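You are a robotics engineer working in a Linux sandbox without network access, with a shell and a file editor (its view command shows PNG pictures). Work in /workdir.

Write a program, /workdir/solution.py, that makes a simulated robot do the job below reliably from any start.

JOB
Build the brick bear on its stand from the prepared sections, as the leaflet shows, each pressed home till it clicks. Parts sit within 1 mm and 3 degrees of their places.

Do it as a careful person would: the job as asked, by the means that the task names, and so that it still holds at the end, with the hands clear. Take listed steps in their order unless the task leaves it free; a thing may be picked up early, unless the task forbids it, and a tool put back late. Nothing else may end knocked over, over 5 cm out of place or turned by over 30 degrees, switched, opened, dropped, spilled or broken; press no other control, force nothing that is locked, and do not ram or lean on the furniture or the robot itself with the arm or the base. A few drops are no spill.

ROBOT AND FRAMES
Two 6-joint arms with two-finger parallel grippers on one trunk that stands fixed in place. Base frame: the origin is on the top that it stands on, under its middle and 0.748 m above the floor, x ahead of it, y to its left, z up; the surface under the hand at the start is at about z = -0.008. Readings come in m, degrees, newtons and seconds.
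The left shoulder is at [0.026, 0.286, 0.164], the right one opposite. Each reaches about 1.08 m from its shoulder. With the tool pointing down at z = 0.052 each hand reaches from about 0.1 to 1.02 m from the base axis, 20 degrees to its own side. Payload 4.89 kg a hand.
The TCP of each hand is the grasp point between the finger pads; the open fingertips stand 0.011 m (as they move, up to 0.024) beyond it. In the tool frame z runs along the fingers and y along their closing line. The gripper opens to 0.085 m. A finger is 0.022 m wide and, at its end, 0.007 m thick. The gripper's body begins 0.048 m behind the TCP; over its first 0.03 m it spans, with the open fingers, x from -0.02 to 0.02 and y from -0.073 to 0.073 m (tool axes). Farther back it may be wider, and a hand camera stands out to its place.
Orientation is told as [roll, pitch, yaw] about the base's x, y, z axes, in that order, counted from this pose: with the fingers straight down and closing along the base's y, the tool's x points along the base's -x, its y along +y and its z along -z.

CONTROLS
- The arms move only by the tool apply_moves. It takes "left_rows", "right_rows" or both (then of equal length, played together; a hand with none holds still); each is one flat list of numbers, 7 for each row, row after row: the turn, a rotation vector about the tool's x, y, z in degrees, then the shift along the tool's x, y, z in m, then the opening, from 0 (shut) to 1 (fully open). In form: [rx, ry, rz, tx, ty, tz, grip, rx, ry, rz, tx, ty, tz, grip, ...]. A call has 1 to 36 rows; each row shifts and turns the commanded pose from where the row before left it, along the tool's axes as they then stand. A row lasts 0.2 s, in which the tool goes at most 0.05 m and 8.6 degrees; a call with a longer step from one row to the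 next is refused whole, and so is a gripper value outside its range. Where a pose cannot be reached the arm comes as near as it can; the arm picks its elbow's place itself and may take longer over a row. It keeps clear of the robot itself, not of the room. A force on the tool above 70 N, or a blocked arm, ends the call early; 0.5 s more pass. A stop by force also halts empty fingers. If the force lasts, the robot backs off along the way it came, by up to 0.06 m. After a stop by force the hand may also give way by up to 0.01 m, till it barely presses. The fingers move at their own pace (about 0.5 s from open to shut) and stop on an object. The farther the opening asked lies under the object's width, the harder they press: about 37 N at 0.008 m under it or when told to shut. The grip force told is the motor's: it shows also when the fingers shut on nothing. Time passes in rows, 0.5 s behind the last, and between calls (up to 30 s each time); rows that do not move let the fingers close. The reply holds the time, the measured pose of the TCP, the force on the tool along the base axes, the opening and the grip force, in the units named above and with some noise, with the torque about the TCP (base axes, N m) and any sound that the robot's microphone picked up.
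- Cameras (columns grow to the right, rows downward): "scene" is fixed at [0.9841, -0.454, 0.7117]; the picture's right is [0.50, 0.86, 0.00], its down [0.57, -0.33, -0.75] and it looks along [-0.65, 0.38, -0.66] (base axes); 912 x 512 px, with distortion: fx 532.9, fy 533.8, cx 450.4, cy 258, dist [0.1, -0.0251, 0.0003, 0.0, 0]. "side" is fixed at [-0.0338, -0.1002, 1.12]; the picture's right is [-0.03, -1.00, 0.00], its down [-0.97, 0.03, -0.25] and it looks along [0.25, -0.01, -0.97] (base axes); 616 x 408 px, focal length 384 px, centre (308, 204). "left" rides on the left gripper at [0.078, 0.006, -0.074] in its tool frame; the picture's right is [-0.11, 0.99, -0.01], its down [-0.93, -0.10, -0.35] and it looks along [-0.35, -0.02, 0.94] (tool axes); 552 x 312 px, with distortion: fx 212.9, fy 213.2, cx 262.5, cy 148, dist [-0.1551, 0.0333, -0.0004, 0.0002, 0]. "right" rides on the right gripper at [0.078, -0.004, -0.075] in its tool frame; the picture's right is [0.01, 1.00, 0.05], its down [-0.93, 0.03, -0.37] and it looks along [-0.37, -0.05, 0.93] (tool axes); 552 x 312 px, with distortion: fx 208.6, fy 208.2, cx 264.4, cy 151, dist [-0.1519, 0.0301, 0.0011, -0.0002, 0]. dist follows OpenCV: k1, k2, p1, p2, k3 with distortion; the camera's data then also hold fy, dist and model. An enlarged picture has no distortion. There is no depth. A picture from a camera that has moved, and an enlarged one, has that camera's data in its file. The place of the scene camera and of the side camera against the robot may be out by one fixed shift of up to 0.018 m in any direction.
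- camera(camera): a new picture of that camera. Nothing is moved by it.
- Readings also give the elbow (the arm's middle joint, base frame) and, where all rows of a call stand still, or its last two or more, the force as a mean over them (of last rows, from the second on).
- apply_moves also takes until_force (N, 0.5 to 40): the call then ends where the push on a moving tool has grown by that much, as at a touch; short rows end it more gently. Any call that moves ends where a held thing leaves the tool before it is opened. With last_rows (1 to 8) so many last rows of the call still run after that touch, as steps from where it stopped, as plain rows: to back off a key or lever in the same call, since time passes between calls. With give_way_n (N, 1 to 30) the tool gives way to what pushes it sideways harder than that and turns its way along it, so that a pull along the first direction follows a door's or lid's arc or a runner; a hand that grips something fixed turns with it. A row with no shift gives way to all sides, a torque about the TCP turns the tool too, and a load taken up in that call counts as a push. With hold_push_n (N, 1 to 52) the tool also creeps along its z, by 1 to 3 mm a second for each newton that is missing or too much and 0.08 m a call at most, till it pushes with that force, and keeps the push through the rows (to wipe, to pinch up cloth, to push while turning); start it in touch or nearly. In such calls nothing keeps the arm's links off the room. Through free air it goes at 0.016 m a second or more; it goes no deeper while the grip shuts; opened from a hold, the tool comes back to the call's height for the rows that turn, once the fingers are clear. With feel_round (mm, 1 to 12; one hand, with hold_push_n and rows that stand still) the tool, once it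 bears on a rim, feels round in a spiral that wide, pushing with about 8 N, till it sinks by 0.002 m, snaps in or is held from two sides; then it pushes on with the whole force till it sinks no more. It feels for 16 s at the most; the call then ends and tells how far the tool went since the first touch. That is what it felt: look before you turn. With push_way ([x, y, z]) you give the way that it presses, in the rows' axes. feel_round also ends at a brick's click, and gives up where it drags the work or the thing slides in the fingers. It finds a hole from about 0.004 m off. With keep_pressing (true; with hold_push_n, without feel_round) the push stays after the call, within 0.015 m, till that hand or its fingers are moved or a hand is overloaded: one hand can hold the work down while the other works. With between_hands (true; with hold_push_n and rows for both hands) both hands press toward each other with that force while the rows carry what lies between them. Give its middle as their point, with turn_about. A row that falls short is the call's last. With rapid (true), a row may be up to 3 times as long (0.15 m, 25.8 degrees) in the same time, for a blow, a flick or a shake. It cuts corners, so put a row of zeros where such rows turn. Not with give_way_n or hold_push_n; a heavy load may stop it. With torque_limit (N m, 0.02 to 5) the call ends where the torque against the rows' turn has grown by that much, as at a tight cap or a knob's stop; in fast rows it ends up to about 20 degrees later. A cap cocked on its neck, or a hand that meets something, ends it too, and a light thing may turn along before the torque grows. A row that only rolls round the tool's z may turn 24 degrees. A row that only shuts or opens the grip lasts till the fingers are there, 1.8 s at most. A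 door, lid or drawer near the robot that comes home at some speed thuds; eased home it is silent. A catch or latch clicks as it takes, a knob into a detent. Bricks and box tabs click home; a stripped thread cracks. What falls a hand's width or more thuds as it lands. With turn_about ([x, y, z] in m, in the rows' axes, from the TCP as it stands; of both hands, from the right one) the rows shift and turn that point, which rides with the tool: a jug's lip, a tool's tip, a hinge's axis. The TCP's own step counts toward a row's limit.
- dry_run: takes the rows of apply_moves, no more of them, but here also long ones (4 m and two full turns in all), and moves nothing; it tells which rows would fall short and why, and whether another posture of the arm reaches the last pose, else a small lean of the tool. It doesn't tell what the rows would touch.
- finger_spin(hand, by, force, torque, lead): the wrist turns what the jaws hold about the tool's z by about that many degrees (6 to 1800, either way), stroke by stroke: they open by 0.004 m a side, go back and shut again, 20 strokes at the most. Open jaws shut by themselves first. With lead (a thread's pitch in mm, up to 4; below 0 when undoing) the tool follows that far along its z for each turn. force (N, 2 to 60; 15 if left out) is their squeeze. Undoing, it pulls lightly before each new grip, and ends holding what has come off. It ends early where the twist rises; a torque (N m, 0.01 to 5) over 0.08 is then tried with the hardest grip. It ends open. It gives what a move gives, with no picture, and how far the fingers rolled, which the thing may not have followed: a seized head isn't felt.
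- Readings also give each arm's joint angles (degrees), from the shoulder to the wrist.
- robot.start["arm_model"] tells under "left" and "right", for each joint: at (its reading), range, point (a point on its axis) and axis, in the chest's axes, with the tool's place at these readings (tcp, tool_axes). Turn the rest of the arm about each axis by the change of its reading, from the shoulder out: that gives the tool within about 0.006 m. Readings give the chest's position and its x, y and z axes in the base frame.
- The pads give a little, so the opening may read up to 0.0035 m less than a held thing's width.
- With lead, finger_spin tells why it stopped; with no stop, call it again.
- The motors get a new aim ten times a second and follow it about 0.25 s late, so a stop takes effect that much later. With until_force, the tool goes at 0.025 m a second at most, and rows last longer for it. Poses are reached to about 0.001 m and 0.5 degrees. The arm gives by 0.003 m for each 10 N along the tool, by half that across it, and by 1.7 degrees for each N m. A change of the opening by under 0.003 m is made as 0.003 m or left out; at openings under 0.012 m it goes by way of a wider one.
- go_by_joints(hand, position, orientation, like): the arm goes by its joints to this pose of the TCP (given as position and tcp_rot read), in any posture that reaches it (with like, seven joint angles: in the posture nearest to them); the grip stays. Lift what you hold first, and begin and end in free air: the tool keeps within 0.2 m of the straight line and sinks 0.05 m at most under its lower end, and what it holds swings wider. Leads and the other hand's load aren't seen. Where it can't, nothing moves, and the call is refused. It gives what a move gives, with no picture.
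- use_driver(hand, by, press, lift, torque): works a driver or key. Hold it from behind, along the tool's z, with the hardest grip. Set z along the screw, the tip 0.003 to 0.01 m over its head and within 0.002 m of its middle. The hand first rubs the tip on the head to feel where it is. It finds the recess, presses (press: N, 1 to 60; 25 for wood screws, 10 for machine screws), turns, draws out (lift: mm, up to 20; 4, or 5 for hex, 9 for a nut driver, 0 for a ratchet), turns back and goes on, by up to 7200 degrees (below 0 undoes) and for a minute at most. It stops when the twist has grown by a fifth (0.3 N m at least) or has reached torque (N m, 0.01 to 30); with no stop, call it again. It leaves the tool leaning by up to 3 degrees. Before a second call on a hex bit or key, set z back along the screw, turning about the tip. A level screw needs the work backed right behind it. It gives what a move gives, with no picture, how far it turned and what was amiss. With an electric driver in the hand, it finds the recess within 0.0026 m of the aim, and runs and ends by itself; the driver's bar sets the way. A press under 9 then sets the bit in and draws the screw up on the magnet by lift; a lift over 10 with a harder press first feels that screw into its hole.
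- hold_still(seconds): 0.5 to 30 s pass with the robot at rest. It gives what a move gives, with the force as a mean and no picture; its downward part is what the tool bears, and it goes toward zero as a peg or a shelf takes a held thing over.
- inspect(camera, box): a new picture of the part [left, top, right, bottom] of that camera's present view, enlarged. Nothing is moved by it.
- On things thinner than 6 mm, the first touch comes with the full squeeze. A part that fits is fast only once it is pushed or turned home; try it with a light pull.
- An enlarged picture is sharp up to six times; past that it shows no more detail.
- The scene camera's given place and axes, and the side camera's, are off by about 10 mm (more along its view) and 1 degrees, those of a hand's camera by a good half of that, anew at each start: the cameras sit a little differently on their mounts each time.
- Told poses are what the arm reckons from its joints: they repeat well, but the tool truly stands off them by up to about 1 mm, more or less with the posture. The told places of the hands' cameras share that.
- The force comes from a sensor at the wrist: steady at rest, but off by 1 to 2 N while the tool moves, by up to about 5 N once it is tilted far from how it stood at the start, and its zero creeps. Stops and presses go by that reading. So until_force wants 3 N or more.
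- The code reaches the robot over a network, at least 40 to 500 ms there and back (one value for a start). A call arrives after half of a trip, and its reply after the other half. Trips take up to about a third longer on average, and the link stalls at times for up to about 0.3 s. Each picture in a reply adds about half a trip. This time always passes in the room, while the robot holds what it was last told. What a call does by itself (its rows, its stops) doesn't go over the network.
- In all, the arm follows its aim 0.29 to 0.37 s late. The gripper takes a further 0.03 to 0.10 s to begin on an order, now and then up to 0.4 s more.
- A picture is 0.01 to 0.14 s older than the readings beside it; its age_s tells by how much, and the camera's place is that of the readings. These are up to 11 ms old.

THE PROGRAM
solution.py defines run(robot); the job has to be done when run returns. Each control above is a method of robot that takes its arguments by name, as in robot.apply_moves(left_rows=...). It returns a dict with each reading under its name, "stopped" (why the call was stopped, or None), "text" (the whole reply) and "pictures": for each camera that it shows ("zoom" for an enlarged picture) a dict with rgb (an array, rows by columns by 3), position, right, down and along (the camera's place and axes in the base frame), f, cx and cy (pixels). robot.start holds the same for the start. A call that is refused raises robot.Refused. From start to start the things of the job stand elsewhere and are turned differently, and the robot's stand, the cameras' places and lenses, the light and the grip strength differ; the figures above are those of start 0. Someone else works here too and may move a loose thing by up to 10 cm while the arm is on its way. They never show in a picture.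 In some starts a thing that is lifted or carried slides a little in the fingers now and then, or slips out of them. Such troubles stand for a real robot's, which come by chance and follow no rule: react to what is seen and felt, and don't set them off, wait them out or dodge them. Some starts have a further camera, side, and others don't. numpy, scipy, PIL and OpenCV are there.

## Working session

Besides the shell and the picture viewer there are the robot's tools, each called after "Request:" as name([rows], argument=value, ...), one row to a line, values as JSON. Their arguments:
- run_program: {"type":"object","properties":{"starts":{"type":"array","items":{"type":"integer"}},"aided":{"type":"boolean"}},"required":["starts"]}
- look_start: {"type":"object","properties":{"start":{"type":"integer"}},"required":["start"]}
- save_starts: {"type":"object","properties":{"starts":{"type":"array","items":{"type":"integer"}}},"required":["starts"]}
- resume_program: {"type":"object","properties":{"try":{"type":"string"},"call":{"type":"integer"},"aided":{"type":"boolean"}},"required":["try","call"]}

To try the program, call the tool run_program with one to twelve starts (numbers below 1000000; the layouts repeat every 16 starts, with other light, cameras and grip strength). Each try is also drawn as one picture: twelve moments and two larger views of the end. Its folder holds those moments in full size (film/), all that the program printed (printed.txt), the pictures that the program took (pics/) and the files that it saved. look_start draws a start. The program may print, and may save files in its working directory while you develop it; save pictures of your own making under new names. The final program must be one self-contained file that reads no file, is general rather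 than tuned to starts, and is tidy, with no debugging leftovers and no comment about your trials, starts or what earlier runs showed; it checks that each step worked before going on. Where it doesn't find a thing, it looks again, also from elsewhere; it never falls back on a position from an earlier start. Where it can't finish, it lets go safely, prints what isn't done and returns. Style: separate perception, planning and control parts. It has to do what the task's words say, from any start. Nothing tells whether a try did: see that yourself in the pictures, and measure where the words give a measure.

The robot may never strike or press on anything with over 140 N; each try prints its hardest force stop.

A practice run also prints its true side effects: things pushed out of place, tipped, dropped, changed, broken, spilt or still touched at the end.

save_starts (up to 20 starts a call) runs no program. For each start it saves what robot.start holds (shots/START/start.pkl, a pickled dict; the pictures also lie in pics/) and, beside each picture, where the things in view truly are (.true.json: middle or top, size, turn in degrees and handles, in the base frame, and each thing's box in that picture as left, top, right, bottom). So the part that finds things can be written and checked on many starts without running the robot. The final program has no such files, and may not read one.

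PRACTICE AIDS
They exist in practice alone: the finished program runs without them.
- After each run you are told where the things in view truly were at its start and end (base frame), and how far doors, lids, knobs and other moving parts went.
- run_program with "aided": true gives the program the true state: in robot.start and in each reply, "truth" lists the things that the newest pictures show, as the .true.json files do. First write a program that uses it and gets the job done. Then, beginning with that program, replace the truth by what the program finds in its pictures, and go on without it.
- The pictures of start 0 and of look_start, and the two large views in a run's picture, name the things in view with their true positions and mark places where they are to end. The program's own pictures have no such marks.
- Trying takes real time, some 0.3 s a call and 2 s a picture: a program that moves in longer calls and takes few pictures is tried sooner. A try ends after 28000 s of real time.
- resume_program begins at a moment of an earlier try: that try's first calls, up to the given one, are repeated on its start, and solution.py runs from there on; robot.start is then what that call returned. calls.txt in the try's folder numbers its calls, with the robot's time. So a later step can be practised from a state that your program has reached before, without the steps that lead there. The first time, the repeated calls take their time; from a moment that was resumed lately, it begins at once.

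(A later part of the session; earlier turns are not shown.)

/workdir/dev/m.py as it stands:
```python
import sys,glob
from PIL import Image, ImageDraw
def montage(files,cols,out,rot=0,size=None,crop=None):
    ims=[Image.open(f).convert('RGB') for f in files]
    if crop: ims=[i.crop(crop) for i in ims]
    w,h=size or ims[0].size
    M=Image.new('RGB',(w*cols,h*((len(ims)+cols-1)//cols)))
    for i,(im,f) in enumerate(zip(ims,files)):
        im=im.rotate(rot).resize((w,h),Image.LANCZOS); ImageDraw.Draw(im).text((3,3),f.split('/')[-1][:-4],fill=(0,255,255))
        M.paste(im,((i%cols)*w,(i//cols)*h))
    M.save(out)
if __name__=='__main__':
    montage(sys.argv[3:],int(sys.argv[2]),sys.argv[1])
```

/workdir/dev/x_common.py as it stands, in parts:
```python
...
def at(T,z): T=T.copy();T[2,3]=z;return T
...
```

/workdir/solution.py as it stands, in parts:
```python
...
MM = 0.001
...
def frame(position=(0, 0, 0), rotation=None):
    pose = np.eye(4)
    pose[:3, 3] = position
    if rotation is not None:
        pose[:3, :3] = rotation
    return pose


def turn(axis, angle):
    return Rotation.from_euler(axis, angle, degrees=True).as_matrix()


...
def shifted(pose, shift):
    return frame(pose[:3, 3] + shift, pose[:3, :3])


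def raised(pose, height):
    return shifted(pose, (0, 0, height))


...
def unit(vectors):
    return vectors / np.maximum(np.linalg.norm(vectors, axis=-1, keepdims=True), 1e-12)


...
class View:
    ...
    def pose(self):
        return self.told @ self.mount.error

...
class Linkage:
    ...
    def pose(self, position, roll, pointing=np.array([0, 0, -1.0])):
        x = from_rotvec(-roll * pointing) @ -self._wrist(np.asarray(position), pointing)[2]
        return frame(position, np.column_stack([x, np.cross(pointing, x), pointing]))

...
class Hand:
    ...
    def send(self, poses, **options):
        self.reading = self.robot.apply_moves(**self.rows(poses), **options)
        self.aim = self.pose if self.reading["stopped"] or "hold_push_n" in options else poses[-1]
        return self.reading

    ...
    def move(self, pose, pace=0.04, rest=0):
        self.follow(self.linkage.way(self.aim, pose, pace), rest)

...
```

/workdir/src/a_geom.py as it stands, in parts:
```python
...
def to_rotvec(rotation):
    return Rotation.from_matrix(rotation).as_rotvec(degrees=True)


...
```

Request:
resume_program(try="010_start7", call=182, aided=true)

```text
start 7: the program ran to its end; ended at 477 s after 130 calls; force stops 0; side effects: none; picture: runs/011_start7/film.png
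truly, at the start (base frame, m): weighted stand middle [0.318, 0.004, 0.005], turned -103.0 degrees; brick bear boot middle [0.217, 0.172, 0.009], turned 62.0 degrees; brick bear boot middle [0.393, 0.238, 0.009], turned 8.0 degrees; brick bear leg middle [0.338, 0.352, 0.006], turned -145.0 degrees; brick bear leg middle [0.438, -0.152, 0.006], turned -23.0 degrees; brick bear hip piece middle [0.309, -0.29, 0.006], turned -47.0 degrees; brick bear chest piece middle [0.503, 0.141, 0.009], turned -67.0 degrees; brick bear scarf middle [0.251, -0.138, 0.003], turned 43.0 degrees; brick bear arm middle [0.256, 0.449, 0.015], turned -103.0 degrees; brick bear arm middle [0.281, 0.169, 0.015], turned 144.0 degrees; brick bear head middle [0.44, -0.036, 0.019], turned 125.0 degrees; brick bear ear middle [0.429, 0.082, 0.005], turned -3.0 degrees; brick bear ear middle [0.514, -0.276, 0.005], turned 21.0 degrees; brick bear hat middle [0.347, -0.178, 0.009], turned -81.0 degrees; leaflet middle [0.656, -0.01, 0.125], turned -93.0 degrees
truly, at the end (base frame, m): weighted stand middle [0.317, 0.003, 0.005], turned -103.0 degrees; brick bear boot middle [0.315, 0.029, 0.025], turned -103.0 degrees; brick bear boot middle [0.304, -0.018, 0.025], turned -103.0 degrees; brick bear leg middle [0.323, 0.027, 0.048], turned -103.0 degrees; brick bear leg middle [0.312, -0.02, 0.048], turned 77.0 degrees; brick bear hip piece middle [0.317, 0.003, 0.067], turned -103.0 degrees; brick bear chest piece middle [0.317, 0.003, 0.089], turned -103.0 degrees; brick bear scarf middle [0.313, 0.004, 0.109], turned -103.0 degrees; brick bear arm middle [0.256, 0.449, 0.015], turned -103.0 degrees; brick bear arm middle [0.355, 0.15, 0.004], turned -95.0 degrees; brick bear head middle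 [0.152, -0.114, 0.024], turned -148.0 degrees; brick bear ear middle [0.584, 0.218, 0.004], turned 169.0 degrees; brick bear ear middle [0.481, -0.087, 0.004], turned -23.0 degrees; brick bear hat middle [0.312, 0.017, 0.132], turned -5.0 degrees; leaflet middle [0.656, -0.01, 0.125], turned -93.0 degrees
```

```bash
cd /workdir && cut -c1-260 runs/011_start7/log.txt | grep -v hover; ls runs/011_start7/pics | grep png | tr '\n' ' '
```

```text
arm seen [-0.63  0.55  0.03  0.   -0.    0.18] 0.84
 width 0.0156 0.016
 in hand [ 0.33 -0.21  0.06  0.07  0.86  0.01] 0.7 52
 in hand [ 0.05  0.03 -0.04 -0.11  0.02  0.08] 0.71 52
 bear [-0.51  0.93 -0.19 -0.01  0.01  0.14] 0.83 106
   down [  0.19  -0.29 -13.52  -0.06   0.27   0.26] [-0.2   0.56 -1.2 ]
   down [ -0.03  -0.44 -12.72   0.13   0.07  -0.04] [ 0.56  0.26 -7.71]
  press [-1.28  0.5  -1.    0.53 -0.63 -0.04] None [-0.51, -1.0, 9.16] [-0.0004, 0.0016, -0.0118] stopped in row 10 (right hand): it sank and bears again, or is held from two sides; the commanded pose is now the measured one
  placed [ 0.17 -0.16 -0.34 -0.06 -0.28  0.41] 0.16
head seen [ 0.72  1.02 -0.11  0.    0.04 -0.05] 0.82
 width 0.0481 0.048
 in hand [-0.15  0.28 -0.45  0.    0.37 -0.16] 0.84 192
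 in hand [-0.04 -0.11 -0.09 -0.11  0.    0.09] 0.78 192
 bear [ 0.21 -0.7  -0.12  0.   -0.02 -0.03] 0.81 141
   down [-0.36 -0.66 -1.95 -0.   -0.29 -0.07] [-0.08 -0.49 -4.2 ]
  press [-0.5  -2.16 -1.55 -1.   -0.59 -0.17] click, pop, pop, pop, click [-1.21, 0.21, 8.18] [0.0015, -0.0001, -0.0003] stopped in row 10 (right hand): it sank and bears again, or is held from two sides; the commanded pose is now the measured one
  placed [ 0.04  1.07  1.72 -1.13 -0.02  0.23] 0.79
ear seen [ 0.93  0.39  0.04 -0.   -0.    0.09] 0.86
 width 0.0156 0.016
 in hand [ 0.68  0.3  -0.73  0.13 -0.62  0.12] 0.84 34
 in hand [ 0.01 -0.02 -0.14  0.06 -0.27  0.03] 0.85 32
 bear [-0.33  1.1   0.98 -0.01 -0.02  0.16] 0.77 133
   down [-0.73 -0.32 -2.44 -0.09  0.07  0.11] [ 0.22  1.08 -1.8 ]
  press [-5.81  0.65 -0.16  0.21 -0.43  0.01] click, click [0.43, 2.39, 10.91] [-0.0003, 0.0048, -0.0021] stopped in row 10 (right hand): it sank and bears again, or is held from two sides; the commanded pose is now the measured one
  placed [-0.9  -0.75  0.24 -0.22 -0.28 -0.49] 0.3
ear seen [ 1.37 -0.48 -0.13  0.   -0.    0.29] 0.79
 width 0.0156 0.016
 in hand [ 0.35  0.24 -0.55 -0.04 -0.93  0.03] 0.87 32
 in hand [-0.03  0.01 -0.21  0.   -0.4  -0.  ] 0.86 32
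 bear [-0.13  0.66  0.   -0.    0.    1.11] 0.22 195
   down [ 0.3  -0.71 -2.83 -0.04  0.02 -0.12] [ 0.24  0.33 -5.71]
  press [-0.35 -0.46 -2.21  0.29 -0.17  1.08] None [0.09, -1.9, 7.51] [-0.0001, 0.0006, -0.0006] None
  placed [ 0.02 -1.31  0.1   0.42  0.03  0.02] 0.2
hat seen [ 1.42  0.59  0.05 -0.    0.01  0.56] 0.78
 width 0.0317 0.032
 in hand [-0.27  0.3  -0.55  0.03 -0.71 -0.05] 0.82 125
 in hand [-0.1  -0.08 -0.19 -0.18 -0.17  0.14] 0.83 122
 bear [ 0.68 -0.45  0.03 -0.    0.   -0.9 ] 0.14 186
   down [  0.03  -0.26 -20.08  -0.06   0.38   0.01] [-1.13 -0.02  0.82]
   down [  0.23  -0.09 -16.98  -0.06   0.38   0.01] [-0.26  0.58  0.5 ]
   down [  0.15  -0.15 -13.98  -0.06   0.38   0.01] [-0.05  0.22  0.1 ]
   down [  0.1   -0.12 -10.68  -0.06   0.38   0.01] [-0.41  0.41  0.31]
   down [ 0.27 -0.04 -7.88 -0.06  0.38  0.01] [-0.58  0.56  0.31]
   down [ 0.34  0.07 -4.58 -0.06  0.38  0.01] [ 0.34 -0.29  0.1 ]
   down [ 0.27 -0.31 -2.88  0.14  0.38  0.01] [-1.02 -1.1  -1.88]
  press [-2.19  0.51 -2.05 -0.05  0.28  0.21] None [-0.34, -0.29, 7.64] [-0.0004, 0.0023, -0.0007] None
  placed [-0.26  0.78  0.   -0.07  0.08  0.07] 0.16
215_zoom.png 217_left.png 218_right.png 222_zoom.png 228_zoom.png 232_zoom.png 233_zoom.png 245_zoom.png 249_zoom.png 255_zoom.png 259_zoom.png 260_zoom.png 271_zoom.png 275_zoom.png 281_zoom.png 285_zoom.png 286_zoom.png 297_zoom.png 301_zoom.png 306_zoom.png 311_zoom.png 312_zoom.png 323_zoom.png 327_zoom.png 332_zoom.png 337_zoom.png 338_zoom.png 355_zoom.png 
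```

View /workdir/runs/011_start7/film.png

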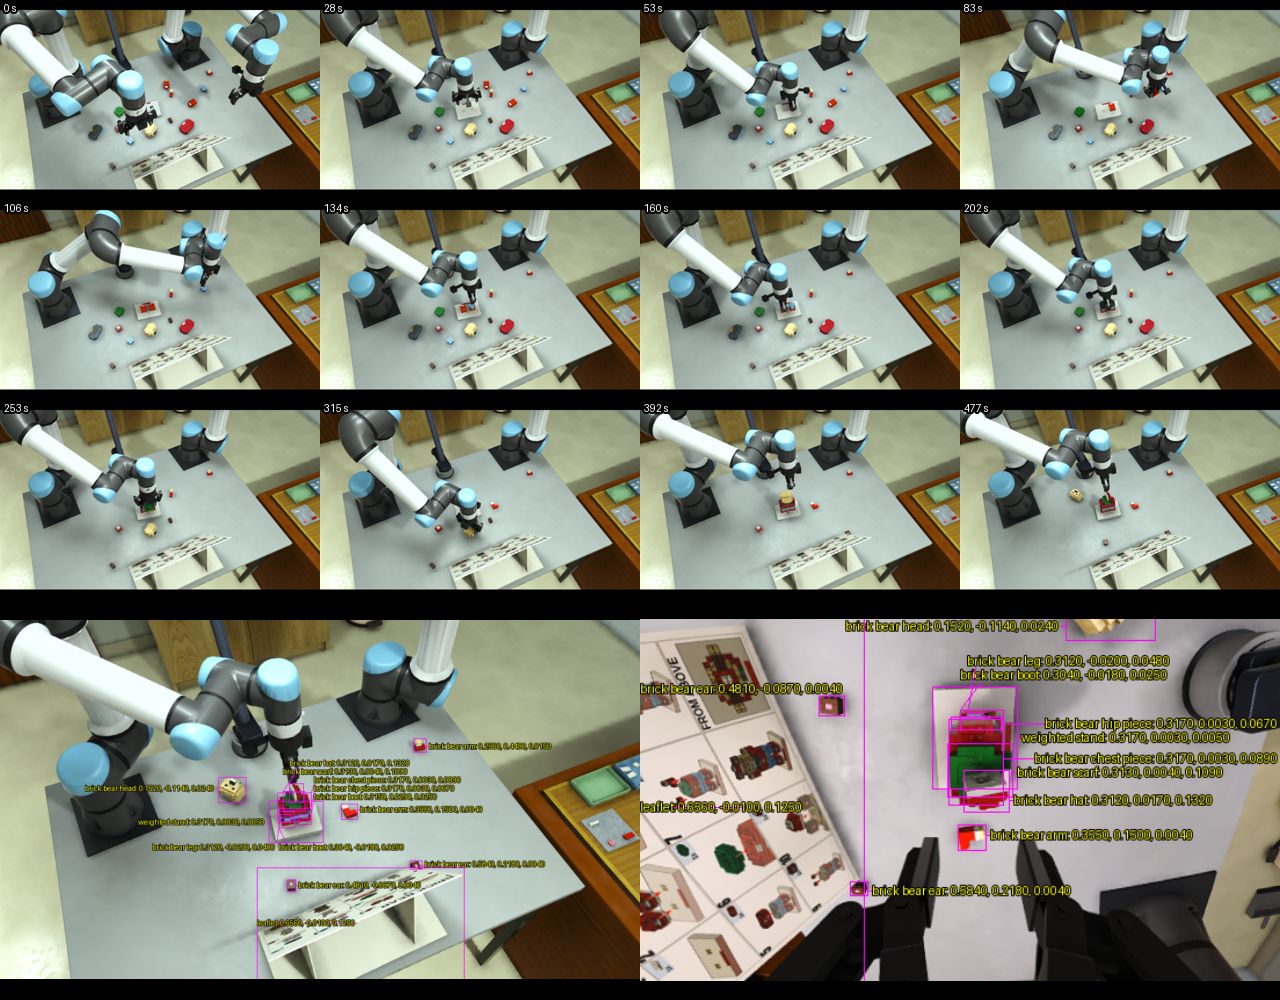

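```bash
cd /workdir && P=runs/011_start7/pics; python3 dev/m.py pics/a.png 3 $P/228_zoom.png $P/233_zoom.png $P/245_zoom.png $P/259_zoom.png $P/260_zoom.png $P/271_zoom.png $P/285_zoom.png $P/286_zoom.png $P/297_zoom.png; sed -n '200,262p' runs/011_start7/calls.txt | tr '\n' ';'
```

```text
200 291.1 s apply_moves;201 292.2 s apply_moves;202 293.3 s apply_moves;203 294.4 s apply_moves;204 295.5 s apply_moves;205 296.8 s apply_moves;206 298.1 s apply_moves;207 302.3 s apply_moves;208 303.8 s apply_moves;209 305.9 s apply_moves;210 305.9 s inspect;211 306.9 s apply_moves;212 311.2 s apply_moves;213 313.1 s apply_moves;214 313.1 s inspect;215 315.1 s apply_moves;216 316.1 s apply_moves;217 317.8 s apply_moves;218 319.7 s apply_moves;219 319.7 s inspect;220 321.1 s apply_moves;221 325.4 s apply_moves;222 326.9 s apply_moves;223 326.9 s inspect;224 327.0 s inspect;225 328.4 s apply_moves;226 329.7 s apply_moves;227 330.8 s apply_moves;228 331.9 s apply_moves;229 333.0 s apply_moves;230 334.3 s apply_moves;231 338.7 s apply_moves;232 340.2 s apply_moves;233 342.3 s apply_moves;234 342.4 s inspect;235 343.3 s apply_moves;236 346.2 s apply_moves;237 348.3 s apply_moves;238 348.3 s inspect;239 350.5 s apply_moves;240 351.6 s apply_moves;241 353.1 s apply_moves;242 355.0 s apply_moves;243 355.0 s inspect;244 356.6 s apply_moves;245 359.5 s apply_moves;246 361.0 s apply_moves;247 361.0 s inspect;248 361.1 s inspect;249 362.4 s apply_moves;250 363.6 s apply_moves;251 364.7 s apply_moves;252 365.8 s apply_moves;253 366.9 s apply_moves;254 368.1 s apply_moves;255 371.9 s apply_moves;256 373.4 s apply_moves;257 375.5 s apply_moves;258 375.6 s inspect;259 376.5 s apply_moves;260 379.2 s apply_moves;261 381.3 s apply_moves;262 381.4 s inspect;
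```

View /workdir/pics/a.png

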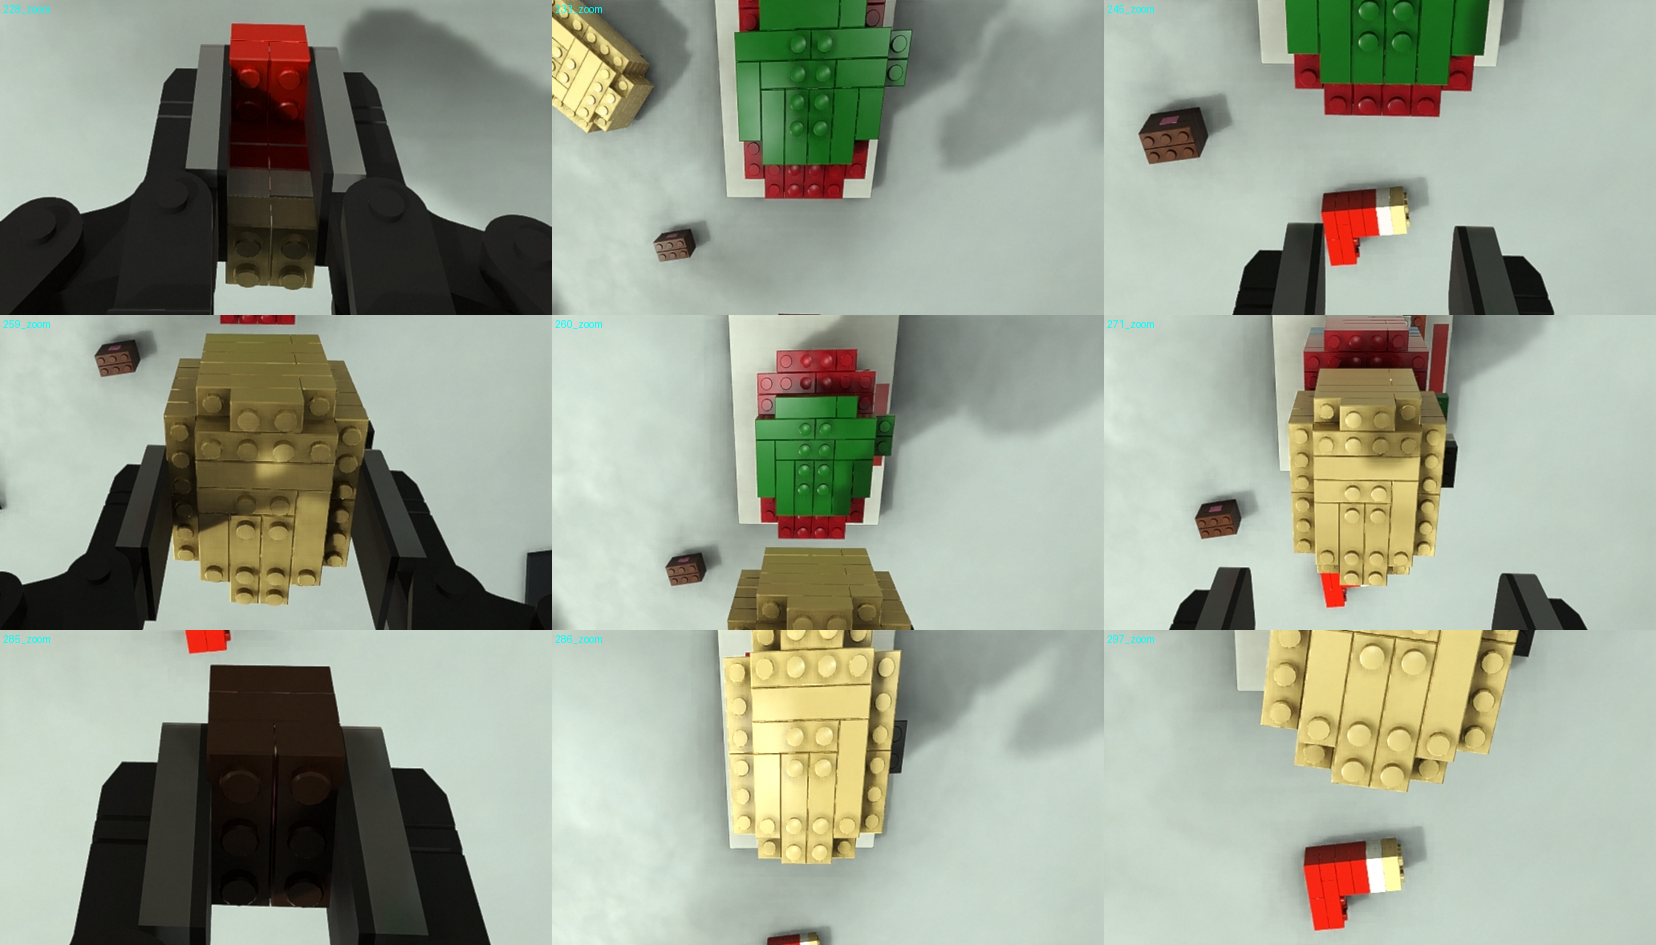

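```bash
cd /workdir && ls runs; ls runs/008* runs/009* runs/005* | head -40; ls dev
```

```text
002_start0
003_start1
004_start1
005_start1
005_start2
005_start4
006_start1
006_start10
006_start11
006_start13
006_start15
006_start2
006_start4
006_start7
007_start7
008_start7
009_start7
010_start7
011_start7
runs/005_start1:
calls.txt
film
film.png
pics
printed.txt
solution.py

runs/005_start2:
calls.txt
film
film.png
pics
printed.txt
solution.py

runs/005_start4:
calls.txt
film
film.png
pics
printed.txt
solution.py

runs/008_start7:
calls.txt
film
film.png
pics
printed.txt
solution.py

runs/009_start7:
calls.txt
film
film.png
out.txt
pics
printed.txt
solution.py
base0.py
lib.py
m.py
show1.py
t_fit.py
t_fit2.py
t_survey.py
x1.py
x2.py
x3.py
x4.py
x_common.py
```

```bash
cd /workdir && cat > dev/x5.py <<'E'
def run(robot):
    h=Hand(robot,'right'); rng=np.random.default_rng(1); D=[]
    h.move(at(h.aim,.35)); P=h.linkage.pose([.33,-.05,.25],30); h.move(at(P,.35)); h.move(P,rest=3)
    def rec(tag):
        D.append((tag,h.aim.copy(),h.pose.copy(),h.reading['right_joint angles'],h.reading['time']))
    for k in range(24):
        h.send([shifted(P,[k*.2*MM,0,0])]*2); rec('stairx')
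    for k in range(24):
        h.send([shifted(P,[(23-k)*.2*MM,0,0])]*2); rec('stairxb')
    for k in range(16):
        h.send([shifted(P,[0,k*.2*MM,0])]*2); rec('stairy')
    for k in range(16):
        h.send([shifted(P,[k*.2*MM,0,-k*3*MM])]*3); rec('down3')
    for k in range(12):
        h.send([shifted(P,unit(rng.normal(size=3))*10*MM)]*2); h.send([P]*3); rec('same')
    for k in range(24):
        Q=shifted(P,[k*.1*MM,0,0])
        h.send([raised(Q,15*MM)]*2+[Q]*4); rec('above')
    for k in range(12):
        h.send([P@frame(rotation=turn('z',.15*k))]*2); rec('yaw')
    pickle.dump(D,open('data.pkl','wb'))
E
cat src/*.py dev/x_common.py dev/x5.py > solution.py
```

```text
(no output)
```

Request:
run_program(starts=[7,1], aided=true)

```text
start 7: the program ran to its end; ended at 184 s after 143 calls; force stops 0; side effects: none; picture: runs/012_start7/film.png
truly, at the start (base frame, m): weighted stand middle [0.318, 0.004, 0.005], turned -103.0 degrees; brick bear boot middle [0.217, 0.172, 0.009], turned 62.0 degrees; brick bear boot middle [0.393, 0.238, 0.009], turned 8.0 degrees; brick bear leg middle [0.338, 0.352, 0.006], turned -145.0 degrees; brick bear leg middle [0.438, -0.152, 0.006], turned -23.0 degrees; brick bear hip piece middle [0.309, -0.29, 0.006], turned -47.0 degrees; brick bear chest piece middle [0.503, 0.141, 0.009], turned -67.0 degrees; brick bear scarf middle [0.251, -0.138, 0.003], turned 43.0 degrees; brick bear arm middle [0.256, 0.449, 0.015], turned -103.0 degrees; brick bear arm middle [0.281, 0.169, 0.015], turned 144.0 degrees; brick bear head middle [0.44, -0.036, 0.019], turned 125.0 degrees; brick bear ear middle [0.429, 0.082, 0.005], turned -3.0 degrees; brick bear ear middle [0.514, -0.276, 0.005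], turned 21.0 degrees; brick bear hat middle [0.347, -0.178, 0.009], turned -81.0 degrees; leaflet middle [0.656, -0.01, 0.125], turned -93.0 degrees
truly, at the end (base frame, m): weighted stand middle [0.318, 0.004, 0.005], turned -103.0 degrees; brick bear boot middle [0.217, 0.172, 0.009], turned 62.0 degrees; brick bear boot middle [0.393, 0.238, 0.009], turned 8.0 degrees; brick bear leg middle [0.338, 0.352, 0.006], turned -145.0 degrees; brick bear leg middle [0.438, -0.152, 0.006], turned -23.0 degrees; brick bear hip piece middle [0.309, -0.29, 0.006], turned -47.0 degrees; brick bear chest piece middle [0.503, 0.141, 0.009], turned -67.0 degrees; brick bear scarf middle [0.251, -0.138, 0.003], turned 43.0 degrees; brick bear arm middle [0.256, 0.449, 0.015], turned -103.0 degrees; brick bear arm middle [0.281, 0.169, 0.015], turned 144.0 degrees; brick bear head middle [0.44, -0.036, 0.019], turned 125.0 degrees; brick bear ear middle [0.429, 0.082, 0.005], turned -3.0 degrees; brick bear ear middle [0.514, -0.276, 0.005], turned 21.0 degrees; brick bear hat middle [0.347, -0.178, 0.009], turned -81.0 degrees; leaflet middle [0.656, -0.01, 0.125], turned -93.0 degrees

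start 1: the program ran to its end; ended at 259 s after 143 calls; force stops 0; side effects: none; picture: runs/012_start1/film.png
truly, at the start (base frame, m): weighted stand middle [0.325, -0.065, 0.006], turned 173.0 degrees; brick bear boot middle [0.239, 0.37, 0.011], turned 47.0 degrees; brick bear boot middle [0.418, -0.179, 0.011], turned 16.0 degrees; brick bear leg middle [0.336, -0.188, 0.008], turned -116.0 degrees; brick bear leg middle [0.373, -0.393, 0.008], turned 119.0 degrees; brick bear hip piece middle [0.239, 0.12, 0.008], turned -153.0 degrees; brick bear chest piece middle [0.373, 0.27, 0.011], turned 109.0 degrees; brick bear scarf middle [0.229, -0.189, 0.004], turned 98.0 degrees; brick bear arm middle [0.424, 0.046, 0.016], turned -54.0 degrees; brick bear arm middle [0.31, 0.254, 0.016], turned -148.0 degrees; brick bear head middle [0.168, -0.04, 0.02], turned 54.0 degrees; brick bear ear middle [0.564, 0.261, 0.007], turned 174.0 degrees; brick bear ear middle [0.356, -0.281, 0.007], turned 137.0 degrees; brick bear hat middle [0.424, 0.143, 0.01], turned -30.0 degrees; leaflet middle [0.604, -0.033, 0.132], turned -93.0 degrees
truly, at the end (base frame, m): weighted stand middle [0.325, -0.065, 0.006], turned 173.0 degrees; brick bear boot middle [0.239, 0.37, 0.011], turned 47.0 degrees; brick bear boot middle [0.418, -0.179, 0.011], turned 16.0 degrees; brick bear leg middle [0.336, -0.188, 0.008], turned -116.0 degrees; brick bear leg middle [0.373, -0.393, 0.008], turned 119.0 degrees; brick bear hip piece middle [0.239, 0.12, 0.008], turned -153.0 degrees; brick bear chest piece middle [0.373, 0.27, 0.011], turned 109.0 degrees; brick bear scarf middle [0.229, -0.189, 0.004], turned 98.0 degrees; brick bear arm middle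 [0.424, 0.046, 0.016], turned -54.0 degrees; brick bear arm middle [0.31, 0.254, 0.016], turned -148.0 degrees; brick bear head middle [0.168, -0.04, 0.02], turned 54.0 degrees; brick bear ear middle [0.564, 0.261, 0.007], turned 174.0 degrees; brick bear ear middle [0.356, -0.281, 0.007], turned 137.0 degrees; brick bear hat middle [0.424, 0.143, 0.01], turned -30.0 degrees; leaflet middle [0.604, -0.033, 0.132], turned -93.0 degrees
```

```bash
cd /workdir && python3 - <<'E'
exec(open('dev/lib.py').read())
D=[pickle.load(open(f'runs/012_start{s}/data.pkl','rb')) for s in(7,1)]
for a,b in zip(*D):
    s=a[0].ljust(8)+str(a[1][:3,3]*1000)
    for tag,A,M,j,t in (a,b):
        s+=' | '+str((M[:3,3]-A[:3,3])*1000)+str(to_rotvec(M[:3,:3]@A[:3,:3].T))
    print(s)
E
```

```text
stairx  [330. -50. 250.] | [0.3 0.2 0.1][-0.08 -0.18 -0.14] | [-0.2  0.7 -0.4][-0.05  0.13 -0.09]
stairx  [330.2 -50.  250. ] | [0.1 0.2 0.1][-0.08 -0.18 -0.14] | [ 0.4  0.4 -0.2][-0.05  0.13 -0.09]
stairx  [330.4 -50.  250. ] | [-0.1  0.2  0.1][-0.08 -0.18 -0.14] | [ 0.1  0.4 -0.2][-0.05  0.13 -0.09]
stairx  [330.6 -50.  250. ] | [-0.3  0.2  0.1][-0.08 -0.18 -0.14] | [-0.1  0.4 -0.2][-0.05  0.13 -0.09]
stairx  [330.8 -50.  250. ] | [-0.5  0.2  0.1][-0.08 -0.18 -0.14] | [-0.3  0.4 -0.2][-0.05  0.13 -0.09]
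stairx  [331. -50. 250.] | [ 0.1 -0.3 -0.1][-0.04 -0.09 -0.14] | [-0.5  0.4 -0.2][-0.05  0.13 -0.09]
stairx  [331.2 -50.  250. ] | [-0.1 -0.3 -0.1][-0.08 -0.18 -0.14] | [ 0.4  0.2 -0.2][-0.05  0.13 -0.09]
stairx  [331.4 -50.  250. ] | [0.3 0.6 0.1][-0.08 -0.18 -0.14] | [ 0.2  0.2 -0.2][-0.05  0.13 -0.09]
stairx  [331.6 -50.  250. ] | [0.1 0.6 0.2][-0.08 -0.18 -0.14] | [ 0.   0.2 -0.2][-0.05  0.13 -0.09]
stairx  [331.8 -50.  250. ] | [-0.1  0.6  0.2][-0.08 -0.18 -0.14] | [-0.2  0.2 -0.2][-0.05  0.13 -0.09]
stairx  [332. -50. 250.] | [0.5 0.2 0.1][-0.04 -0.09 -0.14] | [ 0.4  0.3 -0.3][-0.05  0.13 -0.09]
stairx  [332.2 -50.  250. ] | [0.5 0.2 0.1][-0.08 -0.18 -0.14] | [ 0.2  0.3 -0.3][-0.05  0.13 -0.09]
stairx  [332.4 -50.  250. ] | [0.3 0.2 0.1][-0.08 -0.18 -0.14] | [-0.   0.3 -0.3][-0.05  0.13 -0.09]
stairx  [332.6 -50.  250. ] | [0.1 0.2 0.1][-0.08 -0.18 -0.14] | [-0.2  0.3 -0.3][-0.05  0.13 -0.09]
stairx  [332.8 -50.  250. ] | [-0.1  0.2  0.1][-0.08 -0.18 -0.14] | [-0.4  0.3 -0.3][-0.05  0.13 -0.09]
stairx  [333. -50. 250.] | [-0.3  0.2  0.1][-0.08 -0.18 -0.14] | [ 0.8  0.7 -0.3][-0.05  0.13 -0.09]
stairx  [333.2 -50.  250. ] | [0.5 0.6 0. ][-0.04 -0.09 -0.14] | [ 0.6  0.7 -0.2][-0.05  0.13 -0.09]
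stairx  [333.4 -50.  250. ] | [0.3 0.6 0. ][-0.08 -0.18 -0.14] | [ 0.4  0.7 -0.2][-0.05  0.13 -0.09]
stairx  [333.6 -50.  250. ] | [0.1 0.6 0. ][-0.08 -0.18 -0.14] | [ 0.2  0.7 -0.2][-0.05  0.13 -0.09]
stairx  [333.8 -50.  250. ] | [-0.1  0.6  0. ][-0.08 -0.18 -0.14] | [-0.   0.7 -0.2][-0.05  0.13 -0.09]
stairx  [334. -50. 250.] | [-0.3  0.6  0. ][-0.08 -0.18 -0.14] | [0.4 0.7 0.5][-0.05  0.13 -0.09]
stairx  [334.2 -50.  250. ] | [ 0.6  0.1 -0.2][-0.04 -0.09 -0.14] | [0.2 0.7 0.5][-0.05  0.13 -0.09]
stairx  [334.4 -50.  250. ] | [ 0.4  0.1 -0.1][-0.08 -0.18 -0.14] | [-0.   0.7  0.5][-0.05  0.13 -0.09]
stairx  [334.6 -50.  250. ] | [ 0.2  0.1 -0.1][-0.08 -0.18 -0.14] | [1.  0.6 0.4][-0.05  0.13 -0.09]
stairxb [334.6 -50.  250. ] | [ 0.2  0.1 -0.2][-0.08 -0.18 -0.14] | [1.  0.6 0.4][-0.05  0.13 -0.09]
stairxb [334.4 -50.  250. ] | [ 0.4  0.1 -0.2][-0.08 -0.18 -0.14] | [1.2 0.6 0.4][-0.05  0.13 -0.09]
stairxb [334.2 -50.  250. ] | [ 0.6  0.1 -0.1][-0.08 -0.18 -0.14] | [0.4 0.7 0.2][-0.05  0.13 -0.09]
stairxb [334. -50. 250.] | [ 0.8  0.1 -0.1][-0.08 -0.18 -0.14] | [0.6 0.7 0.2][-0.05  0.13 -0.09]
stairxb [333.8 -50.  250. ] | [ 0.2  0.8 -0.4][-0.08 -0.18 -0.14] | [0.8 0.7 0.1][-0.05  0.13 -0.09]
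stairxb [333.6 -50.  250. ] | [ 0.4  0.8 -0.4][-0.08 -0.18 -0.14] | [1.  0.7 0.2][-0.05  0.13 -0.09]
stairxb [333.4 -50.  250. ] | [ 0.6  0.8 -0.4][-0.08 -0.18 -0.14] | [0.3 0.9 0.3][-0.05  0.13 -0.09]
stairxb [333.2 -50.  250. ] | [ 0.8  0.8 -0.4][-0.08 -0.18 -0.14] | [0.6 0.9 0.3][-0.05  0.13 -0.09]
stairxb [333. -50. 250.] | [ 1.   0.8 -0.4][-0.08 -0.18 -0.14] | [0.8 0.9 0.3][-0.05  0.13 -0.09]
stairxb [332.8 -50.  250. ] | [ 1.2  0.8 -0.4][-0.08 -0.18 -0.14] | [1.  0.9 0.3][-0.05  0.13 -0.09]
stairxb [332.6 -50.  250. ] | [ 0.1  0.2 -0.1][-0.08 -0.18 -0.14] | [0.2 0.5 0.1][-0.05  0.13 -0.09]
stairxb [332.4 -50.  250. ] | [ 0.3  0.2 -0.1][-0.08 -0.18 -0.14] | [0.4 0.5 0.1][-0.05  0.13 -0.09]
stairxb [332.2 -50.  250. ] | [ 0.5  0.2 -0.1][-0.08 -0.18 -0.14] | [0.6 0.5 0.1][-0.05  0.13 -0.09]
stairxb [332. -50. 250.] | [ 0.7  0.2 -0.1][-0.08 -0.18 -0.14] | [0.8 0.5 0.1][-0.05  0.13 -0.09]
stairxb [331.8 -50.  250. ] | [ 0.9  0.2 -0.1][-0.08 -0.18 -0.14] | [0.3 0.4 0.1][-0.05  0.13 -0.09]
stairxb [331.6 -50.  250. ] | [ 0.   0.6 -0.2][-0.08 -0.18 -0.14] | [0.5 0.4 0. ][-0.05  0.13 -0.09]
stairxb [331.4 -50.  250. ] | [ 0.3  0.6 -0.2][-0.08 -0.18 -0.14] | [0.7 0.4 0. ][-0.05  0.13 -0.09]
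stairxb [331.2 -50.  250. ] | [ 0.5  0.6 -0.2][-0.08 -0.18 -0.14] | [0.9 0.4 0. ][-0.05  0.13 -0.09]
stairxb [331. -50. 250.] | [ 0.7  0.6 -0.2][-0.08 -0.18 -0.14] | [-0.2  0.8  0.1][-0.05  0.13 -0.09]
stairxb [330.8 -50.  250. ] | [-0.2  0.  -0.4][-0.08 -0.18 -0.14] | [-0.   0.8  0.1][-0.05  0.13 -0.09]
stairxb [330.6 -50.  250. ] | [ 0.1  0.  -0.4][-0.08 -0.18 -0.14] | [0.2 0.8 0.1][-0.05  0.13 -0.09]
stairxb [330.4 -50.  250. ] | [ 0.3  0.  -0.4][-0.08 -0.18 -0.14] | [0.4 0.8 0.1][-0.05  0.13 -0.09]
stairxb [330.2 -50.  250. ] | [ 0.5  0.  -0.4][-0.08 -0.18 -0.14] | [0.6 0.8 0.1][-0.05  0.13 -0.09]
stairxb [330. -50. 250.] | [ 0.7  0.  -0.4][-0.08 -0.18 -0.14] | [0.1 0.  0.1][-0.05  0.13 -0.09]
stairy  [330. -50. 250.] | [ 0.7  0.  -0.4][-0.08 -0.18 -0.14] | [0.1 0.  0.1][-0.05  0.13 -0.09]
stairy  [330.  -49.8 250. ] | [-0.1  0.5 -0.3][-0.08 -0.18 -0.14] | [ 0.1 -0.2  0.1][-0.05  0.13 -0.09]
stairy  [330.  -49.6 250. ] | [-0.1  0.3 -0.3][-0.08 -0.18 -0.14] | [ 0.1 -0.4  0.1][-0.05  0.13 -0.09]
stairy  [330.  -49.4 250. ] | [-0.1  0.1 -0.3][-0.08 -0.18 -0.14] | [ 0.3  0.5 -0.2][-0.05  0.13 -0.09]
stairy  [330.  -49.2 250. ] | [-0.1 -0.1 -0.3][-0.08 -0.18 -0.14] | [ 0.3  0.3 -0.1][-0.05  0.13 -0.09]
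stairy  [330. -49. 250.] | [-0.1 -0.3 -0.3][-0.08 -0.18 -0.14] | [ 0.3  0.1 -0.1][-0.05  0.13 -0.09]
stairy  [330.  -48.8 250. ] | [ 0.2  0.3 -0.3][-0.08 -0.18 -0.14] | [ 0.3 -0.1 -0.1][-0.05  0.13 -0.09]
stairy  [330.  -48.6 250. ] | [ 0.2  0.1 -0.3][-0.08 -0.18 -0.14] | [ 0.4  0.6 -0.2][-0.14  0.17 -0.09]
stairy  [330.  -48.4 250. ] | [ 0.2 -0.1 -0.3][-0.08 -0.18 -0.14] | [ 0.4  0.5 -0.2][-0.05  0.13 -0.09]
stairy  [330.  -48.2 250. ] | [-0.5  0.3  0.3][-0.08 -0.18 -0.14] | [ 0.4  0.3 -0.2][-0.05  0.13 -0.09]
stairy  [330. -48. 250.] | [-0.5  0.1  0.3][-0.08 -0.18 -0.14] | [-0.4  0.5 -0.1][-0.05  0.13 -0.09]
stairy  [330.  -47.8 250. ] | [0.2 0.7 0.1][-0.08 -0.18 -0.14] | [-0.3  0.3 -0.1][-0.05  0.13 -0.09]
stairy  [330.  -47.6 250. ] | [0.2 0.4 0.2][-0.08 -0.18 -0.14] | [-0.3  0.8 -0.2][-0.05  0.13 -0.09]
stairy  [330.  -47.4 250. ] | [0.2 0.3 0.2][-0.08 -0.18 -0.14] | [-0.3  0.6 -0.2][-0.05  0.13 -0.09]
stairy  [330.  -47.2 250. ] | [0.2 0.  0.2][-0.08 -0.18 -0.14] | [-0.3  0.4 -0.2][-0.05  0.13 -0.09]
stairy  [330. -47. 250.] | [ 0.2 -0.1  0.2][-0.08 -0.18 -0.14] | [-0.3  0.2 -0.2][-0.05  0.13 -0.09]
down3   [330. -50. 250.] | [-0.1  0.7  0.2][-0.08 -0.18 -0.14] | [-0.1  0.5 -0.3][-0.05  0.13 -0.09]
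down3   [330.2 -50.  247. ] | [-0.3  0.9 -0.2][-0.08 -0.18 -0.14] | [-0.4  0.5  0.4][-0.05  0.13 -0.09]
down3   [330.4 -50.  244. ] | [-0.5  0.6 -0.1][-0.08 -0.18 -0.14] | [-0.4  0.6  0.2][-0.05  0.13 -0.09]
down3   [330.6 -50.  241. ] | [-0.5  0.5  0. ][-0.08 -0.18 -0.14] | [-0.5  0.2  0. ][-0.05  0.13 -0.09]
down3   [330.8 -50.  238. ] | [0.4 0.2 0.4][-0.04 -0.09 -0.14] | [-0.1  0.5  0.1][-0.05  0.13 -0.09]
down3   [331. -50. 235.] | [-0.1  0.1  0.2][-0.08 -0.18 -0.14] | [-0.2  0.5 -0.1][-0.05  0.13 -0.09]
down3   [331.2 -50.  232. ] | [0.2 0.8 0.1][-0.08 -0.18 -0.14] | [-0.4  0.4  0.1][-0.05  0.13 -0.09]
down3   [331.4 -50.  229. ] | [ 0.2  0.9 -0.2][-0.08 -0.18 -0.14] | [ 0.3  0.1 -0.2][-0.05  0.13 -0.09]
down3   [331.6 -50.  226. ] | [-0.2  1.1 -0.1][-0.08 -0.18 -0.14] | [ 0.1  0.1 -0.1][-0.05  0.13 -0.09]
down3   [331.8 -50.  223. ] | [-0.4  1.1  0.3][-0.08 -0.18 -0.14] | [-0.1  0.2  0. ][-0.14  0.17 -0.09]
down3   [332. -50. 220.] | [0.5 0.5 0.4][-0.08 -0.18 -0.14] | [ 0.1  1.  -0.1][-0.05  0.13 -0.09]
down3   [332.2 -50.  217. ] | [0.2 0.6 0.5][-0.08 -0.18 -0.14] | [-0.2  1.  -0.4][-0.05  0.13 -0.09]
down3   [332.4 -50.  214. ] | [-0.1  0.4  0.3][-0.08 -0.18 -0.14] | [0.4 1.  0.1][-0.14  0.17 -0.09]
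down3   [332.6 -50.  211. ] | [-0.3  0.4  0.1][-0.08 -0.18 -0.14] | [ 0.4  0.9 -0.1][-0.05  0.13 -0.09]
down3   [332.8 -50.  208. ] | [-0.6  0.3  0.3][-0.08 -0.18 -0.14] | [-0.   0.8 -0.2][-0.05  0.13 -0.09]
down3   [333. -50. 205.] | [0.1 0.9 0.2][-0.04 -0.09 -0.14] | [-0.4  0.6 -0.1][-0.05  0.13 -0.09]
same    [330. -50. 250.] | [ 0.1  0.7 -0.1][-0.08 -0.18 -0.14] | [ 0.6  1.2 -0.1][-0.05  0.13 -0.09]
same    [330. -50. 250.] | [ 0.1  0.6 -0.3][-0.04 -0.09 -0.14] | [0.4 0.8 0.5][-0.14  0.17 -0.09]
same    [330. -50. 250.] | [ 0.2  0.8 -0.1][-0.08 -0.18 -0.14] | [0.2 1.  0.7][-0.05  0.13 -0.09]
same    [330. -50. 250.] | [0.3 0.2 0.4][-0.08 -0.18 -0.14] | [0.  0.8 0.1][-0.05  0.13 -0.09]
same    [330. -50. 250.] | [0.3 0.4 0. ][-0.04 -0.09 -0.14] | [0.  0.8 0.2][-0.14  0.17 -0.09]
same    [330. -50. 250.] | [0.1 0.4 0.1][-0.08 -0.18 -0.14] | [ 0.2  1.  -0.4][-0.05  0.13 -0.09]
same    [330. -50. 250.] | [ 0.6  1.  -0.1][-0.04 -0.09 -0.14] | [ 0.   0.9 -0.1][-0.14  0.17 -0.09]
same    [330. -50. 250.] | [-0.2  0.8 -0.2][-0.08 -0.18 -0.14] | [0.2 0.9 0.5][-0.05  0.13 -0.09]
same    [330. -50. 250.] | [ 0.1  0.3 -0.4][-0.04 -0.09 -0.14] | [-0.1  0.8  0.1][-0.14  0.17 -0.09]
same    [330. -50. 250.] | [0.1 0.3 0.5][-0.04 -0.09 -0.14] | [ 0.2  0.3 -0.1][-0.14  0.17 -0.09]
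same    [330. -50. 250.] | [0.3 0.3 0.3][-0.08 -0.18 -0.14] | [0.3 0.8 0. ][-0.05  0.13 -0.09]
same    [330. -50. 250.] | [-0.1  0.8  0.2][-0.08 -0.18 -0.14] | [ 0.6  0.6 -0.2][-0.05  0.13 -0.09]
above   [330. -50. 250.] | [0.  0.9 0.4][-0.08 -0.18 -0.14] | [0.4 0.6 0.6][-0.05  0.13 -0.09]
above   [330.1 -50.  250. ] | [0.  1.  0.5][-0.08 -0.18 -0.14] | [0.3 0.7 0.2][-0.05  0.13 -0.09]
above   [330.2 -50.  250. ] | [-0.1  1.   0.7][-0.08 -0.18 -0.14] | [0.2 0.7 0.3][-0.05  0.13 -0.09]
above   [330.3 -50.  250. ] | [-0.1  1.1  0.7][-0.08 -0.18 -0.14] | [0.1 0.7 0.3][-0.05  0.13 -0.09]
above   [330.4 -50.  250. ] | [-0.1  1.1  0.2][-0.08 -0.18 -0.14] | [0.1 0.7 0.4][-0.05  0.13 -0.09]
above   [330.5 -50.  250. ] | [-0.1  0.   0.1][-0.08 -0.18 -0.14] | [0.  0.7 0.2][-0.05  0.13 -0.09]
above   [330.6 -50.  250. ] | [0.  0.6 0.2][-0.08 -0.18 -0.14] | [-0.1  0.7  0.3][-0.05  0.13 -0.09]
above   [330.7 -50.  250. ] | [0.  0.7 0.2][-0.08 -0.18 -0.14] | [-0.1  0.8  0.2][-0.05  0.13 -0.09]
above   [330.8 -50.  250. ] | [-0.1  0.6 -0.1][-0.08 -0.18 -0.14] | [-0.2  0.8  0.3][-0.05  0.13 -0.09]
above   [330.9 -50.  250. ] | [-0.1  0.7 -0.2][-0.08 -0.18 -0.14] | [0.5 0.6 0.3][-0.05  0.13 -0.09]
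above   [331. -50. 250.] | [-0.2  0.7  0.4][-0.08 -0.18 -0.14] | [0.4 0.7 0.2][-0.05  0.13 -0.09]
above   [331.1 -50.  250. ] | [-0.5  0.3  0.4][-0.08 -0.18 -0.14] | [0.3 0.5 0.2][-0.05  0.13 -0.09]
above   [331.2 -50.  250. ] | [-0.6  0.3  0.3][-0.08 -0.18 -0.14] | [0.3 0.6 0.1][-0.05  0.13 -0.09]
above   [331.3 -50.  250. ] | [ 0.2 -0.2  0.4][-0.08 -0.18 -0.14] | [-0.   0.4  0.3][-0.05  0.13 -0.09]
above   [331.4 -50.  250. ] | [ 0.2 -0.3  0.4][-0.08 -0.18 -0.14] | [-0.   0.4  0.3][-0.05  0.13 -0.09]
above   [331.5 -50.  250. ] | [ 0.1 -0.2  0.1][-0.08 -0.18 -0.14] | [-0.1  0.4  0.2][-0.05  0.13 -0.09]
above   [331.6 -50.  250. ] | [ 0.1 -0.2  0.1][-0.08 -0.18 -0.14] | [-0.2  0.5  0.3][-0.05  0.13 -0.09]
above   [331.7 -50.  250. ] | [-0.1 -0.2  0.3][-0.08 -0.18 -0.14] | [-0.2  0.5  0.2][-0.05  0.13 -0.09]
above   [331.8 -50.  250. ] | [-0.2 -0.2  0.5][-0.08 -0.18 -0.14] | [-0.4  0.4  0.1][-0.05  0.13 -0.09]
above   [331.9 -50.  250. ] | [-0.2 -0.2  0.5][-0.08 -0.18 -0.14] | [-0.   0.3  0.3][-0.05  0.13 -0.09]
above   [332. -50. 250.] | [-0.3 -0.2  0.5][-0.08 -0.18 -0.14] | [-0.1  0.3  0. ][-0.05  0.13 -0.09]
above   [332.1 -50.  250. ] | [-0.4 -0.2  0.5][-0.08 -0.18 -0.14] | [-0.3 -0.3  0.8][-0.05  0.13 -0.09]
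above   [332.2 -50.  250. ] | [-0.5 -0.2  0.6][-0.08 -0.18 -0.14] | [-0.3  0.2  0.5][-0.05  0.13 -0.09]
above   [332.3 -50.  250. ] | [-0.  -0.2  0. ][-0.08 -0.18 -0.14] | [-0.4  0.2  0.4][-0.05  0.13 -0.09]
yaw     [330. -50. 250.] | [ 0.  -0.1  0.2][-0.08 -0.18 -0.14] | [-0.4 -0.4  0.1][-0.05  0.13 -0.09]
yaw     [330. -50. 250.] | [0.  0.  0.2][-0.08 -0.18  0.01] | [-0.4 -0.4  0.1][-0.05  0.13  0.06]
yaw     [330. -50. 250.] | [0.  0.  0.2][-0.08 -0.18  0.16] | [-0.4 -0.4  0.1][-0.05  0.13  0.21]
yaw     [330. -50. 250.] | [0.  0.  0.2][-0.08 -0.18 -0.19] | [-0.4 -0.4  0.1][-0.05  0.13 -0.14]
yaw     [330. -50. 250.] | [ 0.  -0.1  0.2][-0.08 -0.18 -0.04] | [-0.4 -0.4  0.1][-0.05  0.13  0.01]
yaw     [330. -50. 250.] | [ 0.  -0.1  0.1][-0.08 -0.18  0.11] | [-0.4 -0.4  0.1][-0.05  0.13  0.16]
yaw     [330. -50. 250.] | [ 0.  -0.1  0.2][-0.08 -0.18  0.26] | [-0.4 -0.4  0. ][-0.05  0.13 -0.19]
yaw     [330. -50. 250.] | [ 0.  -0.1  0.1][-0.08 -0.18 -0.09] | [-0.4 -0.4  0. ][-0.05  0.13 -0.04]
yaw     [330. -50. 250.] | [ 0.  -0.1  0.1][-0.08 -0.18  0.06] | [-0.4 -0.4  0. ][-0.05  0.13  0.11]
yaw     [330. -50. 250.] | [ 0.  -0.1  0.1][-0.08 -0.18  0.21] | [-0.4 -0.4  0. ][-0.05  0.13  0.26]
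yaw     [330. -50. 250.] | [ 0.  -0.1  0.1][-0.08 -0.18 -0.14] | [-0.4 -0.4  0. ][-0.05  0.13 -0.09]
yaw     [330. -50. 250.] | [ 0.  -0.1  0.1][-0.08 -0.18  0.01] | [-0.4 -0.4  0. ][-0.05  0.13  0.06]
```

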